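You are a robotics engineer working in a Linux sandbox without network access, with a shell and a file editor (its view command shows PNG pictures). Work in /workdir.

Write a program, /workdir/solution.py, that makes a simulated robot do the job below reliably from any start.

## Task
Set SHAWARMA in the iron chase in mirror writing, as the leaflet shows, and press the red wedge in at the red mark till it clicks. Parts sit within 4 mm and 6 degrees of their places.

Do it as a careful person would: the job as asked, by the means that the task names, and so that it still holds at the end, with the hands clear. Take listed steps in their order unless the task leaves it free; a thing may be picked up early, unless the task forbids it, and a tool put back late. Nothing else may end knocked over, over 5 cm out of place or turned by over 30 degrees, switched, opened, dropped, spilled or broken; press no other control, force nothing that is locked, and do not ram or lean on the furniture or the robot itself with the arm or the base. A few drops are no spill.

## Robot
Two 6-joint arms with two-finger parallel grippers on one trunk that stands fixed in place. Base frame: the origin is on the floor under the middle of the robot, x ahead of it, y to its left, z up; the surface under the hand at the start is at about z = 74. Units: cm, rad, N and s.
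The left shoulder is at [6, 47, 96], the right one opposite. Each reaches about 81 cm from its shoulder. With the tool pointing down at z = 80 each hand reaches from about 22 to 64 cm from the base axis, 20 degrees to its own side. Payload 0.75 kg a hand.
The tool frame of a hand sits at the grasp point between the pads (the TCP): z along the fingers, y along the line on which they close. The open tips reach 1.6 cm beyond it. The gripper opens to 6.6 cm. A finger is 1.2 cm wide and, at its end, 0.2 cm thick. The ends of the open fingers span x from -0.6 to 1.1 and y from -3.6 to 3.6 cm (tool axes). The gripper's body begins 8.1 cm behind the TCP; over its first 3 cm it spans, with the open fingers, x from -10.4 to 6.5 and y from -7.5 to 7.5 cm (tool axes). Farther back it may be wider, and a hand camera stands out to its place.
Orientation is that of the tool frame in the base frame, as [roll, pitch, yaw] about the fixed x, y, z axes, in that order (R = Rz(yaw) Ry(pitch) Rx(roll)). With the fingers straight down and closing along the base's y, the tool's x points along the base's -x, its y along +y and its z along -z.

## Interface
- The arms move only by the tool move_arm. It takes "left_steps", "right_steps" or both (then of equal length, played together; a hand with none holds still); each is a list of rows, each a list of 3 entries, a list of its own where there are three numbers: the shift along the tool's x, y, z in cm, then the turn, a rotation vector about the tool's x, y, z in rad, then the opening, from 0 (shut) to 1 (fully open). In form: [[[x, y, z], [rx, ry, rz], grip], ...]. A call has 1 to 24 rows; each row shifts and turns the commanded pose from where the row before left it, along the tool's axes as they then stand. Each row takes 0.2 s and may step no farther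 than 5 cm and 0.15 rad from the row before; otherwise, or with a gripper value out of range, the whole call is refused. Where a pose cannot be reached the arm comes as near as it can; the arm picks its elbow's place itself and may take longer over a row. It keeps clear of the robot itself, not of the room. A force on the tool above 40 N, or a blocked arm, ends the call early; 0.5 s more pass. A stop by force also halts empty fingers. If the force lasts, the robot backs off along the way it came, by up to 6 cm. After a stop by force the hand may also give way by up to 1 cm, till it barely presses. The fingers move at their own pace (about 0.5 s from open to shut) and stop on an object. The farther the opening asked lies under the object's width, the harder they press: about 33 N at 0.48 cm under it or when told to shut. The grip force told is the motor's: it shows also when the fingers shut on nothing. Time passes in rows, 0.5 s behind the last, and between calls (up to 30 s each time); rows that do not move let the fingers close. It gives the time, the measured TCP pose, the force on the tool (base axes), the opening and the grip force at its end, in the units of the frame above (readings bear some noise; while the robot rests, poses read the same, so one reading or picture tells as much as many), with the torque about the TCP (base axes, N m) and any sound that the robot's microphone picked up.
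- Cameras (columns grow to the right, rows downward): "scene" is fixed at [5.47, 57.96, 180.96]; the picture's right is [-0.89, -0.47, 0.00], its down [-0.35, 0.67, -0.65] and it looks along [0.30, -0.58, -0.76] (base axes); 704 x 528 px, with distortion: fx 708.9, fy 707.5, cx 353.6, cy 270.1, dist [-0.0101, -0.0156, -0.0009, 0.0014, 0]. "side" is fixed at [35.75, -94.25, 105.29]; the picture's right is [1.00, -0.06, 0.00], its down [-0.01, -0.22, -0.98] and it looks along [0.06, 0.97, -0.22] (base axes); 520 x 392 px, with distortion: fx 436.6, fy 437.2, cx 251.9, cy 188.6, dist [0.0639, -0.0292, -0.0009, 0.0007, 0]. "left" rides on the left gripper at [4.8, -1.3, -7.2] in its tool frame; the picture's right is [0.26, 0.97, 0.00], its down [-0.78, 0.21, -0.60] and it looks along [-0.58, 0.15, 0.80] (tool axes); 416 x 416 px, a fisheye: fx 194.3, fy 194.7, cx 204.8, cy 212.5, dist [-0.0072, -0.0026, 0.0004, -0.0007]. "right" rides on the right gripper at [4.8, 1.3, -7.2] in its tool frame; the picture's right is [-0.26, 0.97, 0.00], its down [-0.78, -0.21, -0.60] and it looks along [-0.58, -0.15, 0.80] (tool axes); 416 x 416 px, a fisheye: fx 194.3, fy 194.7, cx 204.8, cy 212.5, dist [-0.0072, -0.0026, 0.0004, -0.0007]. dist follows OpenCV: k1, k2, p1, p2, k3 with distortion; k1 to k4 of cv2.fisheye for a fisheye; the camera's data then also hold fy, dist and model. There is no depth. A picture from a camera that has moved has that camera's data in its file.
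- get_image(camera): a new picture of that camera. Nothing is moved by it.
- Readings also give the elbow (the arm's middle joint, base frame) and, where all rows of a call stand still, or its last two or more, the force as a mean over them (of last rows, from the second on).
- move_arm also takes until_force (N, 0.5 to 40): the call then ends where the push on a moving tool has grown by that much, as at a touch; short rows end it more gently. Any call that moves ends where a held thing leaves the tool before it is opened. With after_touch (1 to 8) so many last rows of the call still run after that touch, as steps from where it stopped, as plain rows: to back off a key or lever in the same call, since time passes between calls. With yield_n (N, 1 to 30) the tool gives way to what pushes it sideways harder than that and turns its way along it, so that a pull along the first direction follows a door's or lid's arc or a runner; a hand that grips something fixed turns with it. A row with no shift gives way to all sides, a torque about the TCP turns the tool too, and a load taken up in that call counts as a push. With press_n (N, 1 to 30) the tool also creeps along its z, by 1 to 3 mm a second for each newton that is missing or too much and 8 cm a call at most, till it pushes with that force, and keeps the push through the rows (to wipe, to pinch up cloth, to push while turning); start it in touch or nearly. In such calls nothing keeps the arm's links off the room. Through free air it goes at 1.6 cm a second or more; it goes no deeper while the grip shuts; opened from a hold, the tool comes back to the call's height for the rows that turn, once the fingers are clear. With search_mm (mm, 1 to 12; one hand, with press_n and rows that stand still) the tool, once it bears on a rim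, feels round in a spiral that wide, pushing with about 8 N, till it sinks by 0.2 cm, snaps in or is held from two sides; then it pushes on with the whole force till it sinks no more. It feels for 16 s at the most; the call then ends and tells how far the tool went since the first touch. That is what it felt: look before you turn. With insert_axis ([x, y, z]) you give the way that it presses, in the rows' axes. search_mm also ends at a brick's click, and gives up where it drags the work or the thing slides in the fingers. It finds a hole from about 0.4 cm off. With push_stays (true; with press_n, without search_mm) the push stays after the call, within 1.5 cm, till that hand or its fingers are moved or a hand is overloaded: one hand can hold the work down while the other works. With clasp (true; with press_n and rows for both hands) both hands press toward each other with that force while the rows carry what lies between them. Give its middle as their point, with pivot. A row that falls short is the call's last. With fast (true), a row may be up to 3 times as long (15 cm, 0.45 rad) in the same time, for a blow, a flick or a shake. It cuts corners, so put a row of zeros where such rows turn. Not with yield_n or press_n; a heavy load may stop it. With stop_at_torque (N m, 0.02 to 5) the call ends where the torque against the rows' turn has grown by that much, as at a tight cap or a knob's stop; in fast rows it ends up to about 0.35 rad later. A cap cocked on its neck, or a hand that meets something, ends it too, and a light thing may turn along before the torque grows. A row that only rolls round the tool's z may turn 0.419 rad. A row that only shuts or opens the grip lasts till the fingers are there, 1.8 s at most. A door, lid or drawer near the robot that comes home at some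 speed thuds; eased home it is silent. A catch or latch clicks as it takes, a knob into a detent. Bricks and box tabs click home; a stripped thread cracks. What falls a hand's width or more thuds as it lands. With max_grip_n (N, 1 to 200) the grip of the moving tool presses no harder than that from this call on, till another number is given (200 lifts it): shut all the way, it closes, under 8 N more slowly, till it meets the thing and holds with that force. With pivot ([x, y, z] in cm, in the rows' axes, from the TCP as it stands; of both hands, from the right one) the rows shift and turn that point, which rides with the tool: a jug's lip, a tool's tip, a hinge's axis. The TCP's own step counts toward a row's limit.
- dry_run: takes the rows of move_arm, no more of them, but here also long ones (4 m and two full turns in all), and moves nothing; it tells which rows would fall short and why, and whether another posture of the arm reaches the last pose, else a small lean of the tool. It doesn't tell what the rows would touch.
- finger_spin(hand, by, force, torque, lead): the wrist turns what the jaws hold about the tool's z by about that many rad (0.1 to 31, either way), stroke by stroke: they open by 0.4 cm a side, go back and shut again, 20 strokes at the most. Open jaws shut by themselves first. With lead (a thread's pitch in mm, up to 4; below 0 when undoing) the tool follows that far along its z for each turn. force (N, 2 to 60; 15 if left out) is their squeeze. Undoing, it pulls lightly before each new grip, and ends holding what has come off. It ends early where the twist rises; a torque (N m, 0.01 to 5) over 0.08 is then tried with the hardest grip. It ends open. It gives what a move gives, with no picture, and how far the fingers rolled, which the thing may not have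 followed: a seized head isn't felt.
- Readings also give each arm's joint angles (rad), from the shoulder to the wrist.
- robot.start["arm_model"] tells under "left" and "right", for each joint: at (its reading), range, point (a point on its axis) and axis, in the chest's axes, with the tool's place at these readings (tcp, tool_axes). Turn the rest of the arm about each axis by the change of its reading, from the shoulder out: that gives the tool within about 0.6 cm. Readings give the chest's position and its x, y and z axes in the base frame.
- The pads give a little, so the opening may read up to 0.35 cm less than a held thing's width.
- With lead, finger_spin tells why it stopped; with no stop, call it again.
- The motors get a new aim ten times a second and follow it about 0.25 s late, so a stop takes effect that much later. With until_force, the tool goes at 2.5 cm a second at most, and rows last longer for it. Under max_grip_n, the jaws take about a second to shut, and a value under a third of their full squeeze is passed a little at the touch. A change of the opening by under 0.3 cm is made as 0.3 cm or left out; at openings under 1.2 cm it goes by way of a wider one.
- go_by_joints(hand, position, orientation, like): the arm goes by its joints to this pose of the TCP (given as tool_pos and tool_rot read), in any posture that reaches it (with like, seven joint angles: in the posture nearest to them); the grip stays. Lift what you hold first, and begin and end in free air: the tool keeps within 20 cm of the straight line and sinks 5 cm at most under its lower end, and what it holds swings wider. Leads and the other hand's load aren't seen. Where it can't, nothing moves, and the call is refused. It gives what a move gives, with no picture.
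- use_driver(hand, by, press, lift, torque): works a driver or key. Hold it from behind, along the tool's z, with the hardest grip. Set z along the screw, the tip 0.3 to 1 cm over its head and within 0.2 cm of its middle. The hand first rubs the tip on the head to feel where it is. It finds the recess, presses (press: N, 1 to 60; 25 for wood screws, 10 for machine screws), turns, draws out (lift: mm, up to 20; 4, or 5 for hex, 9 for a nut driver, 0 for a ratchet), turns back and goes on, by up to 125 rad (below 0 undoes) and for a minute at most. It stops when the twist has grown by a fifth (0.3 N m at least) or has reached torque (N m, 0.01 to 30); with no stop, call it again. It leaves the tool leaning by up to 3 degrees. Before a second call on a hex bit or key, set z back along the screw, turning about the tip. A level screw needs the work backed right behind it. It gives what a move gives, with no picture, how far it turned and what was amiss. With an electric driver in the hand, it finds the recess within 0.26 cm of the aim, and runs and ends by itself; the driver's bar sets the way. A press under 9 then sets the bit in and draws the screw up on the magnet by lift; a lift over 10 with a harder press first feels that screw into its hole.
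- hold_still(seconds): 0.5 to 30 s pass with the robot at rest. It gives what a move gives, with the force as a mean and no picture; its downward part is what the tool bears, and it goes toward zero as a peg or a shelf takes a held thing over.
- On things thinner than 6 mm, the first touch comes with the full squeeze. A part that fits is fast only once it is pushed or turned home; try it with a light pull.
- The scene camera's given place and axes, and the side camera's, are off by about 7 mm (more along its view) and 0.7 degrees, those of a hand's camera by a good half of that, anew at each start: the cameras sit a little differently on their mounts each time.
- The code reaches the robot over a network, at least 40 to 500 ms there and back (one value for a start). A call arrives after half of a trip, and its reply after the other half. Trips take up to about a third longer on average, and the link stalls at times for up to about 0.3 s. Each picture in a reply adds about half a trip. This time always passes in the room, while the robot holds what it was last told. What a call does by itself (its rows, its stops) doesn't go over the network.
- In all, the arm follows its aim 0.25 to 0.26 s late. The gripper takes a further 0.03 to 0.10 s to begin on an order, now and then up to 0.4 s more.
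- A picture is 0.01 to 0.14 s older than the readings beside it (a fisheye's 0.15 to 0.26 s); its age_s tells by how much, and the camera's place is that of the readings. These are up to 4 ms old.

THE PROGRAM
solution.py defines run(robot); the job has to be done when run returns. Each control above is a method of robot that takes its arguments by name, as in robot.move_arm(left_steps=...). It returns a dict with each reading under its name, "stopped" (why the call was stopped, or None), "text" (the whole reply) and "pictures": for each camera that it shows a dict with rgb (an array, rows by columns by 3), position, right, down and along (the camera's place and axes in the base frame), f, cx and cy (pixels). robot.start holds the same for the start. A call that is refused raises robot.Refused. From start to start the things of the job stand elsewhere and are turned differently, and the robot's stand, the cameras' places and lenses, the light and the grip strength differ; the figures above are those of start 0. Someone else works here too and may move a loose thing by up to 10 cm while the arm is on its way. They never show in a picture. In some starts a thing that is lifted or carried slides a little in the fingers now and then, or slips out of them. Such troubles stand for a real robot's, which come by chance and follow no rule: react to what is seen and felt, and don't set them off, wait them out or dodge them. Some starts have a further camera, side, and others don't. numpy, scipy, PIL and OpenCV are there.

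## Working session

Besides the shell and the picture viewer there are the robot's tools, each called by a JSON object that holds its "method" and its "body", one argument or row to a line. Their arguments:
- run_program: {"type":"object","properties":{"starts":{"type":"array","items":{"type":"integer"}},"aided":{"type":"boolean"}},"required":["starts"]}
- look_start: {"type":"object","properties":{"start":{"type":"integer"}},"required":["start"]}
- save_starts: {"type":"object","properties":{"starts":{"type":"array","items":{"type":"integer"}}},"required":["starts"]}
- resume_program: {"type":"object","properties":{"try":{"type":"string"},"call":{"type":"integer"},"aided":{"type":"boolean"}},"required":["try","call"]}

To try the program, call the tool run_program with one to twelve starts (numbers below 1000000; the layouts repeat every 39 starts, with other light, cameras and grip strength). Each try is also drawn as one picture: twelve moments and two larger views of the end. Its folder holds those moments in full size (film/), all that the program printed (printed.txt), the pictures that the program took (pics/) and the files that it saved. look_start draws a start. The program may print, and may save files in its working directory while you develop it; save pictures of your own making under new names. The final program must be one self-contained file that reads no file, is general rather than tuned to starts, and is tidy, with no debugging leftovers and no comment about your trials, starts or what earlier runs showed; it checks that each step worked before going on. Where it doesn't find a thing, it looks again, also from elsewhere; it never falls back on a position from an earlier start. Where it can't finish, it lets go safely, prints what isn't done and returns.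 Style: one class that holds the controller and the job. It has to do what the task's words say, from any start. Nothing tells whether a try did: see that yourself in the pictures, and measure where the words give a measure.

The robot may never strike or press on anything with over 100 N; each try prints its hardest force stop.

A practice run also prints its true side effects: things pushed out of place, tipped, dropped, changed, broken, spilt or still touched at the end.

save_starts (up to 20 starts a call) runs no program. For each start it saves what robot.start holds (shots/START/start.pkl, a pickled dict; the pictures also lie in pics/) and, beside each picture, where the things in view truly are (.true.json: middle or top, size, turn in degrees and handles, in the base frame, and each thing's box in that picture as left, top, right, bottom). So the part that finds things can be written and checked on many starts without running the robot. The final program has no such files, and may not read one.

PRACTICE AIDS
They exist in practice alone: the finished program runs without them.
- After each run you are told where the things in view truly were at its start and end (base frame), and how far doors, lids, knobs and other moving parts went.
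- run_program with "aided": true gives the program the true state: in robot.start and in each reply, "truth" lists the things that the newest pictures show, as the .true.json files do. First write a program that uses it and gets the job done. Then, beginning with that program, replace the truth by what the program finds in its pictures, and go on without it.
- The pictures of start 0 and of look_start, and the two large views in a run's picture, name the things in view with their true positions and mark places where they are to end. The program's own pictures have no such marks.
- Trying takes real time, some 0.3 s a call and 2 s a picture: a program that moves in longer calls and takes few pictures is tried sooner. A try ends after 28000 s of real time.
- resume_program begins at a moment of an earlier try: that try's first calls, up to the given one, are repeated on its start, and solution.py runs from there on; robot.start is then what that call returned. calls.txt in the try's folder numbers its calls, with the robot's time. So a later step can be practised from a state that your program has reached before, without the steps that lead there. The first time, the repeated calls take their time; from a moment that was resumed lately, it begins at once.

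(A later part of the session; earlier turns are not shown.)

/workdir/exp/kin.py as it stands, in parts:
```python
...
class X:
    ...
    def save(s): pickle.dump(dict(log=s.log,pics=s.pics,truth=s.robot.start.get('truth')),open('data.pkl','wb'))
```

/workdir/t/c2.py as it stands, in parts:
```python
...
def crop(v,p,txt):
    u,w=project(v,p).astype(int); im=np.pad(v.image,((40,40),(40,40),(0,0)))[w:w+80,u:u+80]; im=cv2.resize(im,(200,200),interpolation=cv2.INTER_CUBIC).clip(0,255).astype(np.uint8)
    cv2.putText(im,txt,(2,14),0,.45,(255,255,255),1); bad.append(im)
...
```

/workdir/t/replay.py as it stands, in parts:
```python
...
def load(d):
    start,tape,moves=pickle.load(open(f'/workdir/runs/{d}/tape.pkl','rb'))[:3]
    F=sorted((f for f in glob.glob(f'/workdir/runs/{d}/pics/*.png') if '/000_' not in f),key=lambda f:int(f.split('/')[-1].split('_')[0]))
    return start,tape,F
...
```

{"method": "run_program", "body": {
  "starts": [57,58,59,60,61,62,63,64,65,66,67]
}}

```text
start 57: the program ran to its end; ended at 627 s after 252 calls; force stops 0; side effects: none; picture: runs/034_start57/film.png
truly, at the start (base frame, cm): letter s block middle [52.5, 28.7, 76.3], turned -92.0 degrees; letter h block middle [50.8, 14.3, 76.3], turned -111.0 degrees; letter a block middle [30.1, 0.9, 76.3], turned 39.0 degrees; letter w block middle [56.9, 15.0, 76.3], turned 162.0 degrees; letter a block middle [52.6, 21.8, 76.3], turned 3.0 degrees; letter r block middle [56.9, 6.2, 76.3], turned 106.0 degrees; letter m block middle [24.7, -16.5, 76.3], turned 154.0 degrees; letter a block middle [28.2, 32.7, 76.3], turned -179.0 degrees; red wedge middle [53.0, -23.8, 77.1], turned -50.0 degrees; letter e block middle [30.5, 7.0, 76.3], turned -85.0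 degrees; iron chase middle [43.5, 7.0, 76.3], turned -90.0 degrees; type kit board middle [40.5, 7.0, 74.6], turned -90.0 degrees; letter n block middle [48.0, 33.0, 76.3], turned -97.0 degrees
truly, at the end (base frame, cm): letter s block middle [43.6, -3.4, 77.5], turned -90.0 degrees; letter h block middle [43.5, -1.2, 77.5], turned -90.0 degrees; letter a block middle [43.6, 1.3, 77.5], turned -90.0 degrees; letter w block middle [43.6, 4.3, 77.5], turned -90.0 degrees; letter a block middle [43.6, 7.3, 77.5], turned -90.0 degrees; letter r block middle [43.6, 9.7, 77.5], turned -90.0 degrees; letter m block middle [43.6, 12.3, 77.5], turned -90.0 degrees; letter a block middle [43.6, 15.1, 77.5], turned -90.0 degrees; red wedge middle [43.5, 17.5, 78.3], turned -90.0 degrees; blue tape gun middle [39.9, 67.9, 76.9], turned 10.0 degrees; letter n block middle [48.0, 33.0, 76.3], turned -97.0 degrees; address label middle [58.0, 81.5, 81.5], turned -90.0 degrees
SHAWARMA is set and the wedge has clicked home.

start 58: the program ran to its end; ended at 566 s after 227 calls; force stops 0; side effects: none; picture: runs/034_start58/film.png
truly, at the start (base frame, cm): letter s block middle [31.5, 33.5, 76.3], turned 69.0 degrees; letter h block middle [55.7, -2.9, 76.3], turned 50.0 degrees; letter a block middle [53.2, 2.9, 76.3], turned -150.0 degrees; letter w block middle [26.8, 21.9, 76.3], turned 159.0 degrees; letter a block middle [41.5, 27.6, 76.3], turned 12.0 degrees; letter r block middle [38.4, -23.6, 76.3], turned 148.0 degrees; letter m block middle [41.4, -13.2, 76.3], turned -123.0 degrees; letter a block middle [41.3, 40.0, 75.1], turned -7.0 degrees; red wedge middle [56.3, -13.4, 77.1], turned -159.0 degrees; letter e block middle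 [30.5, 7.0, 76.3], turned -85.0 degrees; iron chase middle [43.5, 7.0, 76.3], turned -90.0 degrees; type kit board middle [40.5, 7.0, 74.6], turned -90.0 degrees; letter n block middle [48.0, 33.0, 76.3], turned -97.0 degrees; type leaflet middle [74.2, 6.8, 87.3], turned -90.0 degrees
truly, at the end (base frame, cm): letter s block middle [43.6, -3.4, 77.5], turned -90.0 degrees; letter h block middle [43.5, -1.2, 77.5], turned 90.0 degrees; letter a block middle [43.5, 1.3, 77.5], turned -90.0 degrees; letter w block middle [43.5, 4.3, 77.5], turned -90.0 degrees; letter a block middle [43.5, 7.3, 77.5], turned -90.0 degrees; letter r block middle [43.5, 9.7, 77.5], turned -90.0 degrees; letter m block middle [43.5, 12.3, 77.5], turned -90.0 degrees; letter a block middle [43.6, 15.1, 77.5], turned -90.0 degrees; red wedge middle [43.5, 17.5, 78.3], turned -90.0 degrees; blue tape gun middle [39.9, 67.9, 76.9], turned 10.0 degrees; letter n block middle [48.0, 33.0, 76.3], turned -97.0 degrees; address label middle [58.0, 81.5, 81.5], turned -90.0 degrees
SHAWARMA is set and the wedge has clicked home.

start 59: the program ran to its end; ended at 583 s after 234 calls; force stops 0; side effects: none; picture: runs/034_start59/film.png
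truly, at the start (base frame, cm): letter s block middle [49.4, 20.6, 76.3], turned -123.0 degrees; letter h block middle [37.0, -26.1, 76.3], turned -31.0 degrees; letter a block middle [49.3, -27.9, 76.3], turned -46.0 degrees; letter w block middle [34.0, 15.5, 76.3], turned -156.0 degrees; letter a block middle [51.8, -4.9, 76.3], turned -77.0 degrees; letter r block middle [30.7, -8.7, 76.3], turned -4.0 degrees; letter m block middle [24.2, -33.8, 76.3], turned -30.0 degrees; letter a block middle [33.4, 26.5, 76.3], turned -67.0 degrees; red wedge middle [48.3, -36.5, 75.9], turned 14.0 degrees; letter e block middle [25.5, -3.0, 76.3], turned -85.0 degrees; iron chase middle [38.5, -3.0, 76.3], turned -90.0 degrees; type kit board middle [35.5, -3.0, 74.6], turned -90.0 degrees; letter n block middle [43.0, 23.0, 76.3], turned -97.0 degrees
truly, at the end (base frame, cm): letter s block middle [38.5, -13.4, 77.5], turned -90.0 degrees; letter h block middle [38.6, -11.2, 77.5], turned 90.0 degrees; letter a block middle [38.5, -2.7, 77.5], turned -90.0 degrees; letter w block middle [38.5, -5.7, 77.5], turned -90.0 degrees; letter a block middle [38.5, -8.7, 77.5], turned -90.0 degrees; letter r block middle [38.5, -0.3, 77.5], turned -90.0 degrees; letter m block middle [38.6, 2.3, 77.5], turned -90.0 degrees; letter a block middle [38.5, 5.2, 77.5], turned -90.0 degrees; red wedge middle [38.6, 7.5, 78.3], turned -90.0 degrees; blue tape gun middle [34.9, 57.9, 76.9], turned 10.0 degrees; address label middle [53.0, 71.5, 81.5], turned -90.0 degrees; letter n block middle [43.0, 23.0, 76.3], turned -97.0 degrees; label feeder middle [55.6, 71.5, 77.7], turned -90.0 degrees; order carton right bottom flap middle [24.5, 86.0, 74.4], turned to -0.0 degrees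 (shut 90.0, open 0.0)
truly, parts that move: order carton right wall turns from 90 (shut) to 0 (open) degrees: 2 at the start, 2 to 2 on the way, 2 at the end; order carton right bottom flap turns from 90 (shut) to 0 (open) degrees: -0 at the start, -0 to -0 on the way, -0 at the end; order carton right top flap turns from 90 (shut) to 0 (open) degrees: -0 at the start, -0 to -0 on the way, -0 at the end
While setting the wedge: stopped in row 18 (right hand): the held thing left the tool; the commanded pose is now the measured one
SHAWARMA is set and the wedge has clicked home.

start 60: the program ran to its end; ended at 609 s after 241 calls; force stops 0; side effects: none; picture: runs/034_start60/film.png
truly, at the start (base frame, cm): letter s block middle [30.7, 20.4, 76.3], turned 95.0 degrees; letter h block middle [22.6, -32.0, 76.3], turned -145.0 degrees; letter a block middle [53.2, -24.1, 76.1], turned 116.0 degrees; letter w block middle [48.5, -4.1, 76.3], turned 29.0 degrees; letter a block middle [36.8, 13.3, 76.3], turned -178.0 degrees; letter r block middle [37.0, -28.0, 76.3], turned 43.0 degrees; letter m block middle [32.1, -40.7, 75.1], turned -87.0 degrees; letter a block middle [48.2, 4.6, 76.3], turned -126.0 degrees; red wedge middle [51.7, -38.1, 77.1], turned 162.0 degrees; iron chase middle [38.5, -8.0, 76.3], turned -90.0 degrees; type kit board middle [35.5, -8.0, 74.6], turned -90.0 degrees; letter e block middle [25.5, -8.0, 76.3], turned -85.0 degrees; letter n block middle [43.0, 18.0, 76.3], turned -97.0 degrees; type leaflet middle [70.0, -7.6, 87.3], turned -90.0 degrees
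truly, at the end (base frame, cm): letter s block middle [38.5, -18.4, 77.5], turned 90.0 degrees; letter h block middle [38.5, -16.2, 77.5], turned 90.0 degrees; letter a block middle [38.5, -13.7, 77.5], turned -90.0 degrees; letter w block middle [38.5, -10.7, 77.5], turned -90.0 degrees; letter a block middle [38.6, 0.1, 77.5], turned -90.0 degrees; letter r block middle [38.5, -5.3, 77.5], turned -90.0 degrees; letter m block middle [38.5, -2.7, 77.5], turned -90.0 degrees; letter a block middle [38.5, -7.7, 77.5], turned -90.0 degrees; red wedge middle [38.5, 2.5, 78.3], turned -90.0 degrees; blue tape gun middle [34.9, 52.9, 76.9], turned 10.0 degrees; address label middle [53.0, 66.5, 81.5], turned -90.0 degrees; label feeder middle [55.6, 66.5, 77.7], turned -90.0 degrees; order carton right wall middle [33.0, 81.0, 74.4], turned to 2.0 degrees (shut 90.0, open 0.0); order carton right bottom flap middle [24.5, 81.0, 74.4], turned to -0.0 degrees (shut 90.0, open 0.0); letter n block middle [43.0, 18.0, 76.3], turned -97.0 degrees; order carton right top flap middle [41.5, 81.0, 74.4], turned to -0.0 degrees (shut 90.0, open 0.0)
truly, parts that move: order carton right wall turns from 90 (shut) to 0 (open) degrees: 2 at the start, 2 to 2 on the way, 2 at the end; order carton right bottom flap turns from 90 (shut) to 0 (open) degrees: -0 at the start, -0 to -0 on the way, -0 at the end; order carton right top flap turns from 90 (shut) to 0 (open) degrees: -0 at the start, -0 to -0 on the way, -0 at the end
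SHAWARMA is set and the wedge has clicked home.

start 61: the program ran to its end; ended at 598 s after 257 calls; force stops 0; side effects: none; picture: runs/034_start61/film.png
truly, at the start (base frame, cm): letter s block middle [46.9, 42.9, 76.3], turned -2.0 degrees; letter h block middle [35.1, 7.4, 76.3], turned -163.0 degrees; letter a block middle [55.5, -1.4, 76.3], turned -160.0 degrees; letter w block middle [31.6, 41.6, 76.3], turned -165.0 degrees; letter a block middle [53.6, 11.7, 76.3], turned -131.0 degrees; letter r block middle [45.5, -5.9, 76.3], turned 129.0 degrees; letter m block middle [44.5, -20.7, 75.8], turned 170.0 degrees; letter a block middle [24.7, 9.6, 76.3], turned 27.0 degrees; red wedge middle [52.8, -12.1, 77.1], turned 100.0 degrees; letter e block middle [30.5, 12.0, 76.3], turned -85.0 degrees; iron chase middle [43.5, 12.0, 76.3], turned -90.0 degrees; type kit board middle [40.5, 12.0, 74.6], turned -90.0 degrees; letter n block middle [48.0, 38.0, 76.3], turned -97.0 degrees
truly, at the end (base frame, cm): letter s block middle [43.5, 1.6, 77.5], turned -90.0 degrees; letter h block middle [43.6, 3.8, 77.5], turned -90.0 degrees; letter a block middle [43.6, 12.3, 77.5], turned -90.0 degrees; letter w block middle [43.6, 9.3, 77.5], turned -90.0 degrees; letter a block middle [43.6, 6.3, 77.5], turned -90.0 degrees; letter r block middle [43.6, 14.7, 77.5], turned -90.0 degrees; letter m block middle [43.6, 17.3, 77.5], turned -90.0 degrees; letter a block middle [43.6, 20.1, 77.5], turned -90.0 degrees; red wedge middle [43.5, 22.5, 78.3], turned -90.0 degrees; letter n block middle [48.0, 38.0, 76.3], turned -97.0 degrees; blue tape gun middle [39.9, 72.9, 76.9], turned 10.0 degrees; letter e block middle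 [30.5, 12.0, 76.3], turned -85.0 degrees
SHAWARMA is set and the wedge has clicked home.

start 62: the program ran to its end; ended at 593 s after 253 calls; force stops 0; side effects: none; picture: runs/034_start62/film.png
truly, at the start (base frame, cm): letter s block middle [35.4, 11.7, 76.3], turned 150.0 degrees; letter h block middle [45.2, -19.7, 76.3], turned -29.0 degrees; letter a block middle [56.1, -33.6, 76.3], turned -106.0 degrees; letter w block middle [56.2, 13.7, 76.3], turned 20.0 degrees; letter a block middle [54.1, -4.9, 76.3], turned 147.0 degrees; letter r block middle [25.1, -6.4, 76.3], turned 96.0 degrees; letter m block middle [35.1, -19.2, 76.3], turned 54.0 degrees; letter a block middle [28.0, 10.3, 76.3], turned -25.0 degrees; red wedge middle [45.2, -36.0, 75.9], turned -74.0 degrees; letter e block middle [30.5, -3.0, 76.3], turned -85.0 degrees; iron chase middle [43.5, -3.0, 76.3], turned -90.0 degrees; type kit board middle [40.5, -3.0, 74.6], turned -90.0 degrees; letter n block middle [48.0, 23.0, 76.3], turned -97.0 degrees; type leaflet middle [73.8, 2.9, 87.3], turned -86.0 degrees
truly, at the end (base frame, cm): letter s block middle [43.5, -13.4, 77.5], turned -90.0 degrees; letter h block middle [43.5, -11.2, 77.5], turned 90.0 degrees; letter a block middle [43.5, 5.2, 77.5], turned -92.0 degrees; letter w block middle [43.5, -5.7, 77.5], turned -90.0 degrees; letter a block middle [43.5, -8.7, 77.5], turned -90.0 degrees; letter r block middle [43.4, -0.3, 77.5], turned -90.0 degrees; letter m block middle [43.4, 2.3, 77.5], turned -90.0 degrees; letter a block middle [43.5, -2.7, 77.5], turned -90.0 degrees; red wedge middle [43.5, 7.5, 78.3], turned 90.0 degrees; blue tape gun middle [39.9, 57.9, 76.9], turned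 10.0 degrees; address label middle [58.0, 71.5, 81.5], turned -90.0 degrees; letter n block middle [48.0, 23.0, 76.3], turned -97.0 degrees; label feeder middle [60.6, 71.5, 77.7], turned -90.0 degrees; order carton right bottom flap middle [29.5, 86.0, 74.4], turned to -0.0 degrees (shut 90.0, open 0.0); order carton right wall middle [38.0, 86.0, 74.4], turned to 2.0 degrees (shut 90.0, open 0.0)
truly, parts that move: order carton right bottom flap turns from 90 (shut) to 0 (open) degrees: -0 at the start, -0 to -0 on the way, -0 at the end; order carton right wall turns from 90 (shut) to 0 (open) degrees: 2 at the start, 2 to 2 on the way, 2 at the end
SHAWARMA is set and the wedge has clicked home.

start 63: the program ran to its end; ended at 652 s after 270 calls; force stops 1, the hardest at 40 N; side effects: none; picture: runs/034_start63/film.png
truly, at the start (base frame, cm): letter s block middle [30.5, 28.5, 76.3], turned 152.0 degrees; letter h block middle [61.3, 11.3, 76.3], turned 134.0 degrees; letter a block middle [37.9, -10.8, 76.3], turned 179.0 degrees; letter w block middle [40.9, 18.8, 76.3], turned -120.0 degrees; letter a block middle [34.2, 20.8, 76.3], turned -164.0 degrees; letter r block middle [33.1, 4.1, 76.3], turned -83.0 degrees; letter m block middle [52.4, -8.0, 76.3], turned 110.0 degrees; letter a block middle [57.7, 25.5, 76.3], turned 58.0 degrees; red wedge middle [57.8, -18.6, 77.1], turned 124.0 degrees; letter e block middle [35.5, 12.0, 76.3], turned -85.0 degrees; iron chase middle [48.5, 12.0, 76.3], turned -90.0 degrees; type kit board middle [45.5, 12.0, 74.6], turned -90.0 degrees; letter n block middle [53.0, 38.0, 76.3], turned -97.0 degrees
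truly, at the end (base frame, cm): letter s block middle [48.6, 1.6, 77.5], turned -90.0 degrees; letter h block middle [48.6, 3.8, 77.5], turned 90.0 degrees; letter a block middle [48.6, 6.3, 77.5], turned -90.0 degrees; letter w block middle [48.6, 9.3, 77.5], turned -90.0 degrees; letter a block middle [48.6, 12.3, 77.5], turned -90.0 degrees; letter r block middle [48.6, 14.7, 77.5], turned -90.0 degrees; letter m block middle [48.7, 17.3, 77.5], turned -90.0 degrees; letter a block middle [48.6, 20.1, 77.5], turned -90.0 degrees; red wedge middle [48.6, 22.4, 78.3], turned 89.0 degrees; letter n block middle [53.0, 38.0, 76.3], turned -97.0 degrees; blue tape gun middle [44.9, 72.9, 76.9], turned 10.0 degrees; letter e block middle [35.5, 12.0, 76.3], turned -85.0 degrees
While setting the S: the S is not where it was
While setting the H: stopped in row 9 (left hand): the force on the tool passed its limit at 40 N (the readings are from after the stop); the commanded pose is now the measured one
SHAWARMA is set and the wedge has clicked home.

start 64: the program ran to its end; ended at 539 s after 240 calls; force stops 0; side effects: none; picture: runs/034_start64/film.png
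truly, at the start (base frame, cm): letter s block middle [51.6, 22.5, 76.3], turned -29.0 degrees; letter h block middle [47.9, 14.3, 76.3], turned -123.0 degrees; letter a block middle [48.1, -17.9, 76.3], turned 97.0 degrees; letter w block middle [31.5, 9.2, 76.3], turned -89.0 degrees; letter a block middle [31.4, 19.2, 76.3], turned -52.0 degrees; letter r block middle [49.4, -25.9, 76.3], turned -169.0 degrees; letter m block middle [32.2, -19.0, 76.3], turned -140.0 degrees; letter a block middle [26.9, 35.1, 75.1], turned 55.0 degrees; red wedge middle [49.8, -4.3, 77.1], turned -127.0 degrees; iron chase middle [38.5, 2.0, 76.3], turned -90.0 degrees; letter e block middle [25.5, 2.0, 76.3], turned -85.0 degrees; type kit board middle [35.5, 2.0, 74.6], turned -90.0 degrees; letter n block middle [43.0, 28.0, 76.3], turned -97.0 degrees; type leaflet middle [67.2, 9.0, 87.3], turned -83.0 degrees
truly, at the end (base frame, cm): letter s block middle [38.5, -8.4, 77.5], turned 90.0 degrees; letter h block middle [38.5, -6.2, 77.5], turned -90.0 degrees; letter a block middle [38.5, -3.7, 77.5], turned -90.0 degrees; letter w block middle [38.5, -0.7, 77.5], turned -90.0 degrees; letter a block middle [38.5, 2.3, 77.5], turned -90.0 degrees; letter r block middle [38.5, 4.7, 77.5], turned -90.0 degrees; letter m block middle [38.5, 7.3, 77.5], turned -90.0 degrees; letter a block middle [38.6, 10.1, 77.5], turned -90.0 degrees; red wedge middle [38.5, 12.5, 78.3], turned 90.0 degrees; blue tape gun middle [34.9, 62.9, 76.9], turned 10.0 degrees; letter n block middle [43.0, 28.0, 76.3], turned -97.0 degrees; address label middle [53.0, 76.5, 81.5], turned -90.0 degrees; label feeder middle [55.6, 76.5, 77.7], turned -90.0 degrees
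SHAWARMA is set and the wedge has clicked home.

start 65: the program ran to its end; ended at 659 s after 292 calls; force stops 0; side effects: none; picture: runs/034_start65/film.png
truly, at the start (base frame, cm): letter s block middle [29.1, 16.9, 76.3], turned 136.0 degrees; letter h block middle [33.9, 23.5, 76.3], turned 170.0 degrees; letter a block middle [27.7, -26.2, 75.1], turned -131.0 degrees; letter w block middle [22.0, 33.6, 76.3], turned 121.0 degrees; letter a block middle [55.4, -4.2, 75.3], turned 22.0 degrees; letter r block middle [34.7, -13.4, 76.3], turned 91.0 degrees; letter m block middle [53.3, -22.1, 76.1], turned 62.0 degrees; letter a block middle [52.1, 5.0, 76.3], turned -76.0 degrees; red wedge middle [43.7, -23.9, 77.1], turned 165.0 degrees; iron chase middle [38.5, 7.0, 76.3], turned -90.0 degrees; type kit board middle [35.5, 7.0, 74.6], turned -90.0 degrees; letter e block middle [25.5, 7.0, 76.3], turned -85.0 degrees; letter n block middle [43.0, 33.0, 76.3], turned -97.0 degrees; type leaflet middle [71.1, 6.8, 87.3], turned -89.0 degrees
truly, at the end (base frame, cm): letter s block middle [38.6, -3.4, 77.5], turned -90.0 degrees; letter h block middle [38.6, -1.2, 77.5], turned 90.0 degrees; letter a block middle [38.6, 15.1, 77.5], turned -90.0 degrees; letter w block middle [38.6, 4.3, 77.5], turned -90.0 degrees; letter a block middle [38.5, 1.3, 77.5], turned -90.0 degrees; letter r block middle [38.6, 9.7, 77.5], turned -90.0 degrees; letter m block middle [38.6, 12.3, 77.5], turned -90.0 degrees; letter a block middle [38.5, 7.3, 77.5], turned -90.0 degrees; red wedge middle [38.5, 17.5, 78.3], turned 90.0 degrees; blue tape gun middle [34.9, 67.9, 76.9], turned 10.0 degrees; letter n block middle [43.0, 33.0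, 76.3], turned -97.0 degrees; address label middle [53.0, 81.5, 81.5], turned -90.0 degrees; label feeder middle [55.6, 81.5, 77.7], turned -90.0 degrees
SHAWARMA is set and the wedge has clicked home.

start 66: the program ran to its end; ended at 723 s after 306 calls; force stops 0; side effects: none; picture: runs/034_start66/film.png
truly, at the start (base frame, cm): letter s block middle [29.7, 35.9, 75.0], turned -34.0 degrees; letter h block middle [55.1, -20.1, 76.3], turned 162.0 degrees; letter a block middle [51.7, 7.5, 76.3], turned -163.0 degrees; letter w block middle [35.8, 18.4, 76.3], turned 54.0 degrees; letter a block middle [28.8, 15.5, 76.3], turned 46.0 degrees; letter r block middle [40.4, -32.7, 75.1], turned 25.0 degrees; letter m block middle [52.0, -12.8, 76.3], turned -80.0 degrees; letter a block middle [39.5, 32.6, 76.3], turned 71.0 degrees; red wedge middle [52.0, -27.5, 77.1], turned 38.0 degrees; letter e block middle [30.5, 2.0, 76.3], turned -85.0 degrees; iron chase middle [43.5, 2.0, 76.3], turned -90.0 degrees; type kit board middle [40.5, 2.0, 74.6], turned -90.0 degrees; letter n block middle [48.0, 28.0, 76.3], turned -97.0 degrees
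truly, at the end (base frame, cm): letter s block middle [43.5, -8.4, 77.5], turned -90.0 degrees; letter h block middle [43.5, -6.2, 77.5], turned -90.0 degrees; letter a block middle [43.5, -3.7, 77.5], turned -90.0 degrees; letter w block middle [43.5, -0.7, 77.5], turned -90.0 degrees; letter a block middle [43.5, 2.3, 77.5], turned -90.0 degrees; letter r block middle [43.5, 4.7, 77.5], turned -90.0 degrees; letter m block middle [43.5, 7.3, 77.5], turned -90.0 degrees; letter a block middle [43.6, 10.1, 77.5], turned -90.0 degrees; red wedge middle [43.5, 12.5, 78.3], turned -90.0 degrees; letter n block middle [48.0, 28.0, 76.3], turned -97.0 degrees
While setting the A: the A is not where it was
SHAWARMA is set and the wedge has clicked home.

start 67: the program ran to its end; ended at 537 s after 247 calls; force stops 0; side effects: none; picture: runs/034_start67/film.png
truly, at the start (base frame, cm): letter s block middle [56.4, -5.6, 76.3], turned -69.0 degrees; letter h block middle [34.1, 0.9, 76.3], turned -4.0 degrees; letter a block middle [41.3, -41.9, 75.3], turned 73.0 degrees; letter w block middle [52.3, -13.2, 76.3], turned -9.0 degrees; letter a block middle [29.9, 11.0, 76.3], turned -130.0 degrees; letter r block middle [25.5, -31.0, 76.3], turned -99.0 degrees; letter m block middle [36.9, -31.1, 76.3], turned -20.0 degrees; letter a block middle [52.3, 3.9, 76.3], turned -133.0 degrees; red wedge middle [54.0, -27.4, 77.1], turned -13.0 degrees; letter e block middle [30.5, -8.0, 76.3], turned -85.0 degrees; iron chase middle [43.5, -8.0, 76.3], turned -90.0 degrees; type kit board middle [40.5, -8.0, 74.6], turned -90.0 degrees; letter n block middle [48.0, 18.0, 76.3], turned -97.0 degrees; type leaflet middle [74.2, 5.1, 87.3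], turned -92.0 degrees
truly, at the end (base frame, cm): letter s block middle [43.5, -18.4, 77.5], turned 90.0 degrees; letter h block middle [43.5, -16.2, 77.5], turned -90.0 degrees; letter a block middle [43.5, -13.7, 77.5], turned -90.0 degrees; letter w block middle [43.5, -10.7, 77.5], turned -90.0 degrees; letter a block middle [43.5, 0.2, 77.5], turned -91.0 degrees; letter r block middle [43.5, -5.3, 77.5], turned -90.0 degrees; letter m block middle [43.5, -2.7, 77.5], turned -90.0 degrees; letter a block middle [43.5, -7.7, 77.5], turned -90.0 degrees; red wedge middle [43.5, 2.5, 78.3], turned 90.0 degrees; blue tape gun middle [39.9, 52.9, 76.9], turned 10.0 degrees; address label middle [58.0, 66.5, 81.5], turned -90.0 degrees; order carton right bottom flap middle [29.5, 81.0, 74.4], turned to -0.0 degrees (shut 90.0, open 0.0); order carton right wall middle [38.0, 81.0, 74.4], turned to 2.0 degrees (shut 90.0, open 0.0); label feeder middle [60.6, 66.5, 77.7], turned -90.0 degrees; order carton back bottom flap middle [29.1, 84.5, 75.1], turned to 0.0 degrees (shut 90.0, open 0.0); order carton right top flap middle [46.5, 81.0, 74.4], turned to -0.0 degrees (shut 90.0, open 0.0)
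truly, parts that move: order carton right bottom flap turns from 90 (shut) to 0 (open) degrees: -0 at the start, -0 to -0 on the way, -0 at the end; order carton right wall turns from 90 (shut) to 0 (open) degrees: 2 at the start, 2 to 2 on the way, 2 at the end; order carton back bottom flap turns from 90 (shut) to 0 (open) degrees: 0 at the start, 0 to 0 on the way, 0 at the end; order carton right top flap turns from 90 (shut) to 0 (open) degrees: -0 at the start, -0 to -0 on the way, -0 at the end
SHAWARMA is set and the wedge has clicked home.
```

```bash
cd /workdir; sed -n 40,80p runs/034_start63/calls.txt | tr '\n' ';' | cut -c1-1500; echo; ls runs/034_start63/film | tr '\n' ' '; python - <<'E'
from PIL import Image, ImageDraw
import glob,json
p=sorted(q for q in glob.glob('runs/034_start63/pics/*.png') if '/000_' not in q)
calls=[l.split() for l in open('runs/034_start63/calls.txt') if 'get_image' in l]
sel=list(range(14,22))
W=Image.new('RGB',(416*4,330*2))
for i,k in enumerate(sel):
    im=Image.open(p[k]).crop((0,0,416,330)); ImageDraw.Draw(im).text((2,2),p[k][-13:]+' call '+calls[k][0],fill='white'); W.paste(im,(416*(i%4),330*(i//4)))
    print(k,calls[k][:2],json.load(open(p[k][:-4]+'.json'))['position'])
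W.save('v/s.png')
E
```

```text
40 91.8 s move_arm;41 94.8 s move_arm;42 96.5 s move_arm;43 99.0 s move_arm;44 100.6 s move_arm;45 101.0 s get_image;46 105.2 s move_arm;47 105.5 s get_image;48 108.0 s move_arm;49 108.3 s get_image;50 110.5 s move_arm;51 112.2 s move_arm;52 113.8 s move_arm;53 119.1 s move_arm;54 119.4 s get_image;55 123.4 s move_arm;56 126.1 s move_arm;57 128.7 s move_arm;58 129.8 s go_by_joints;59 133.8 s move_arm;60 134.1 s get_image;61 136.8 s move_arm;62 138.5 s move_arm;63 141.4 s move_arm;64 143.1 s move_arm;65 143.5 s get_image;66 146.8 s move_arm;67 147.2 s get_image;68 149.7 s move_arm;69 150.0 s get_image;70 152.0 s move_arm;71 153.6 s move_arm;72 157.9 s move_arm;73 158.4 s get_image;74 162.4 s move_arm;75 165.1 s move_arm;76 166.7 s move_arm;77 169.2 s move_arm;78 170.8 s move_arm;79 171.1 s get_image;80 177.2 s move_arm;

00_0s.png 01_26s.png 02_60s.png 03_99s.png 04_126s.png 05_158s.png 06_197s.png 07_248s.png 08_312s.png 09_434s.png 10_541s.png 11_652s.png 14 ['45', '101.0'] [50.35, 1.38, 92.39]
15 ['47', '105.5'] [61.63, 13.84, 91.82]
16 ['49', '108.3'] [61.43, 13.94, 88.18]
17 ['54', '119.4'] [49.97, 6.46, 91.13]
18 ['60', '134.1'] [36.71, -3.12, 89.27]
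19 ['65', '143.5'] [36.74, -3.47, 92.66]
20 ['67', '147.2'] [35.34, -5.57, 92.01]
21 ['69', '150.0'] [35.33, -5.56, 88.51]
```

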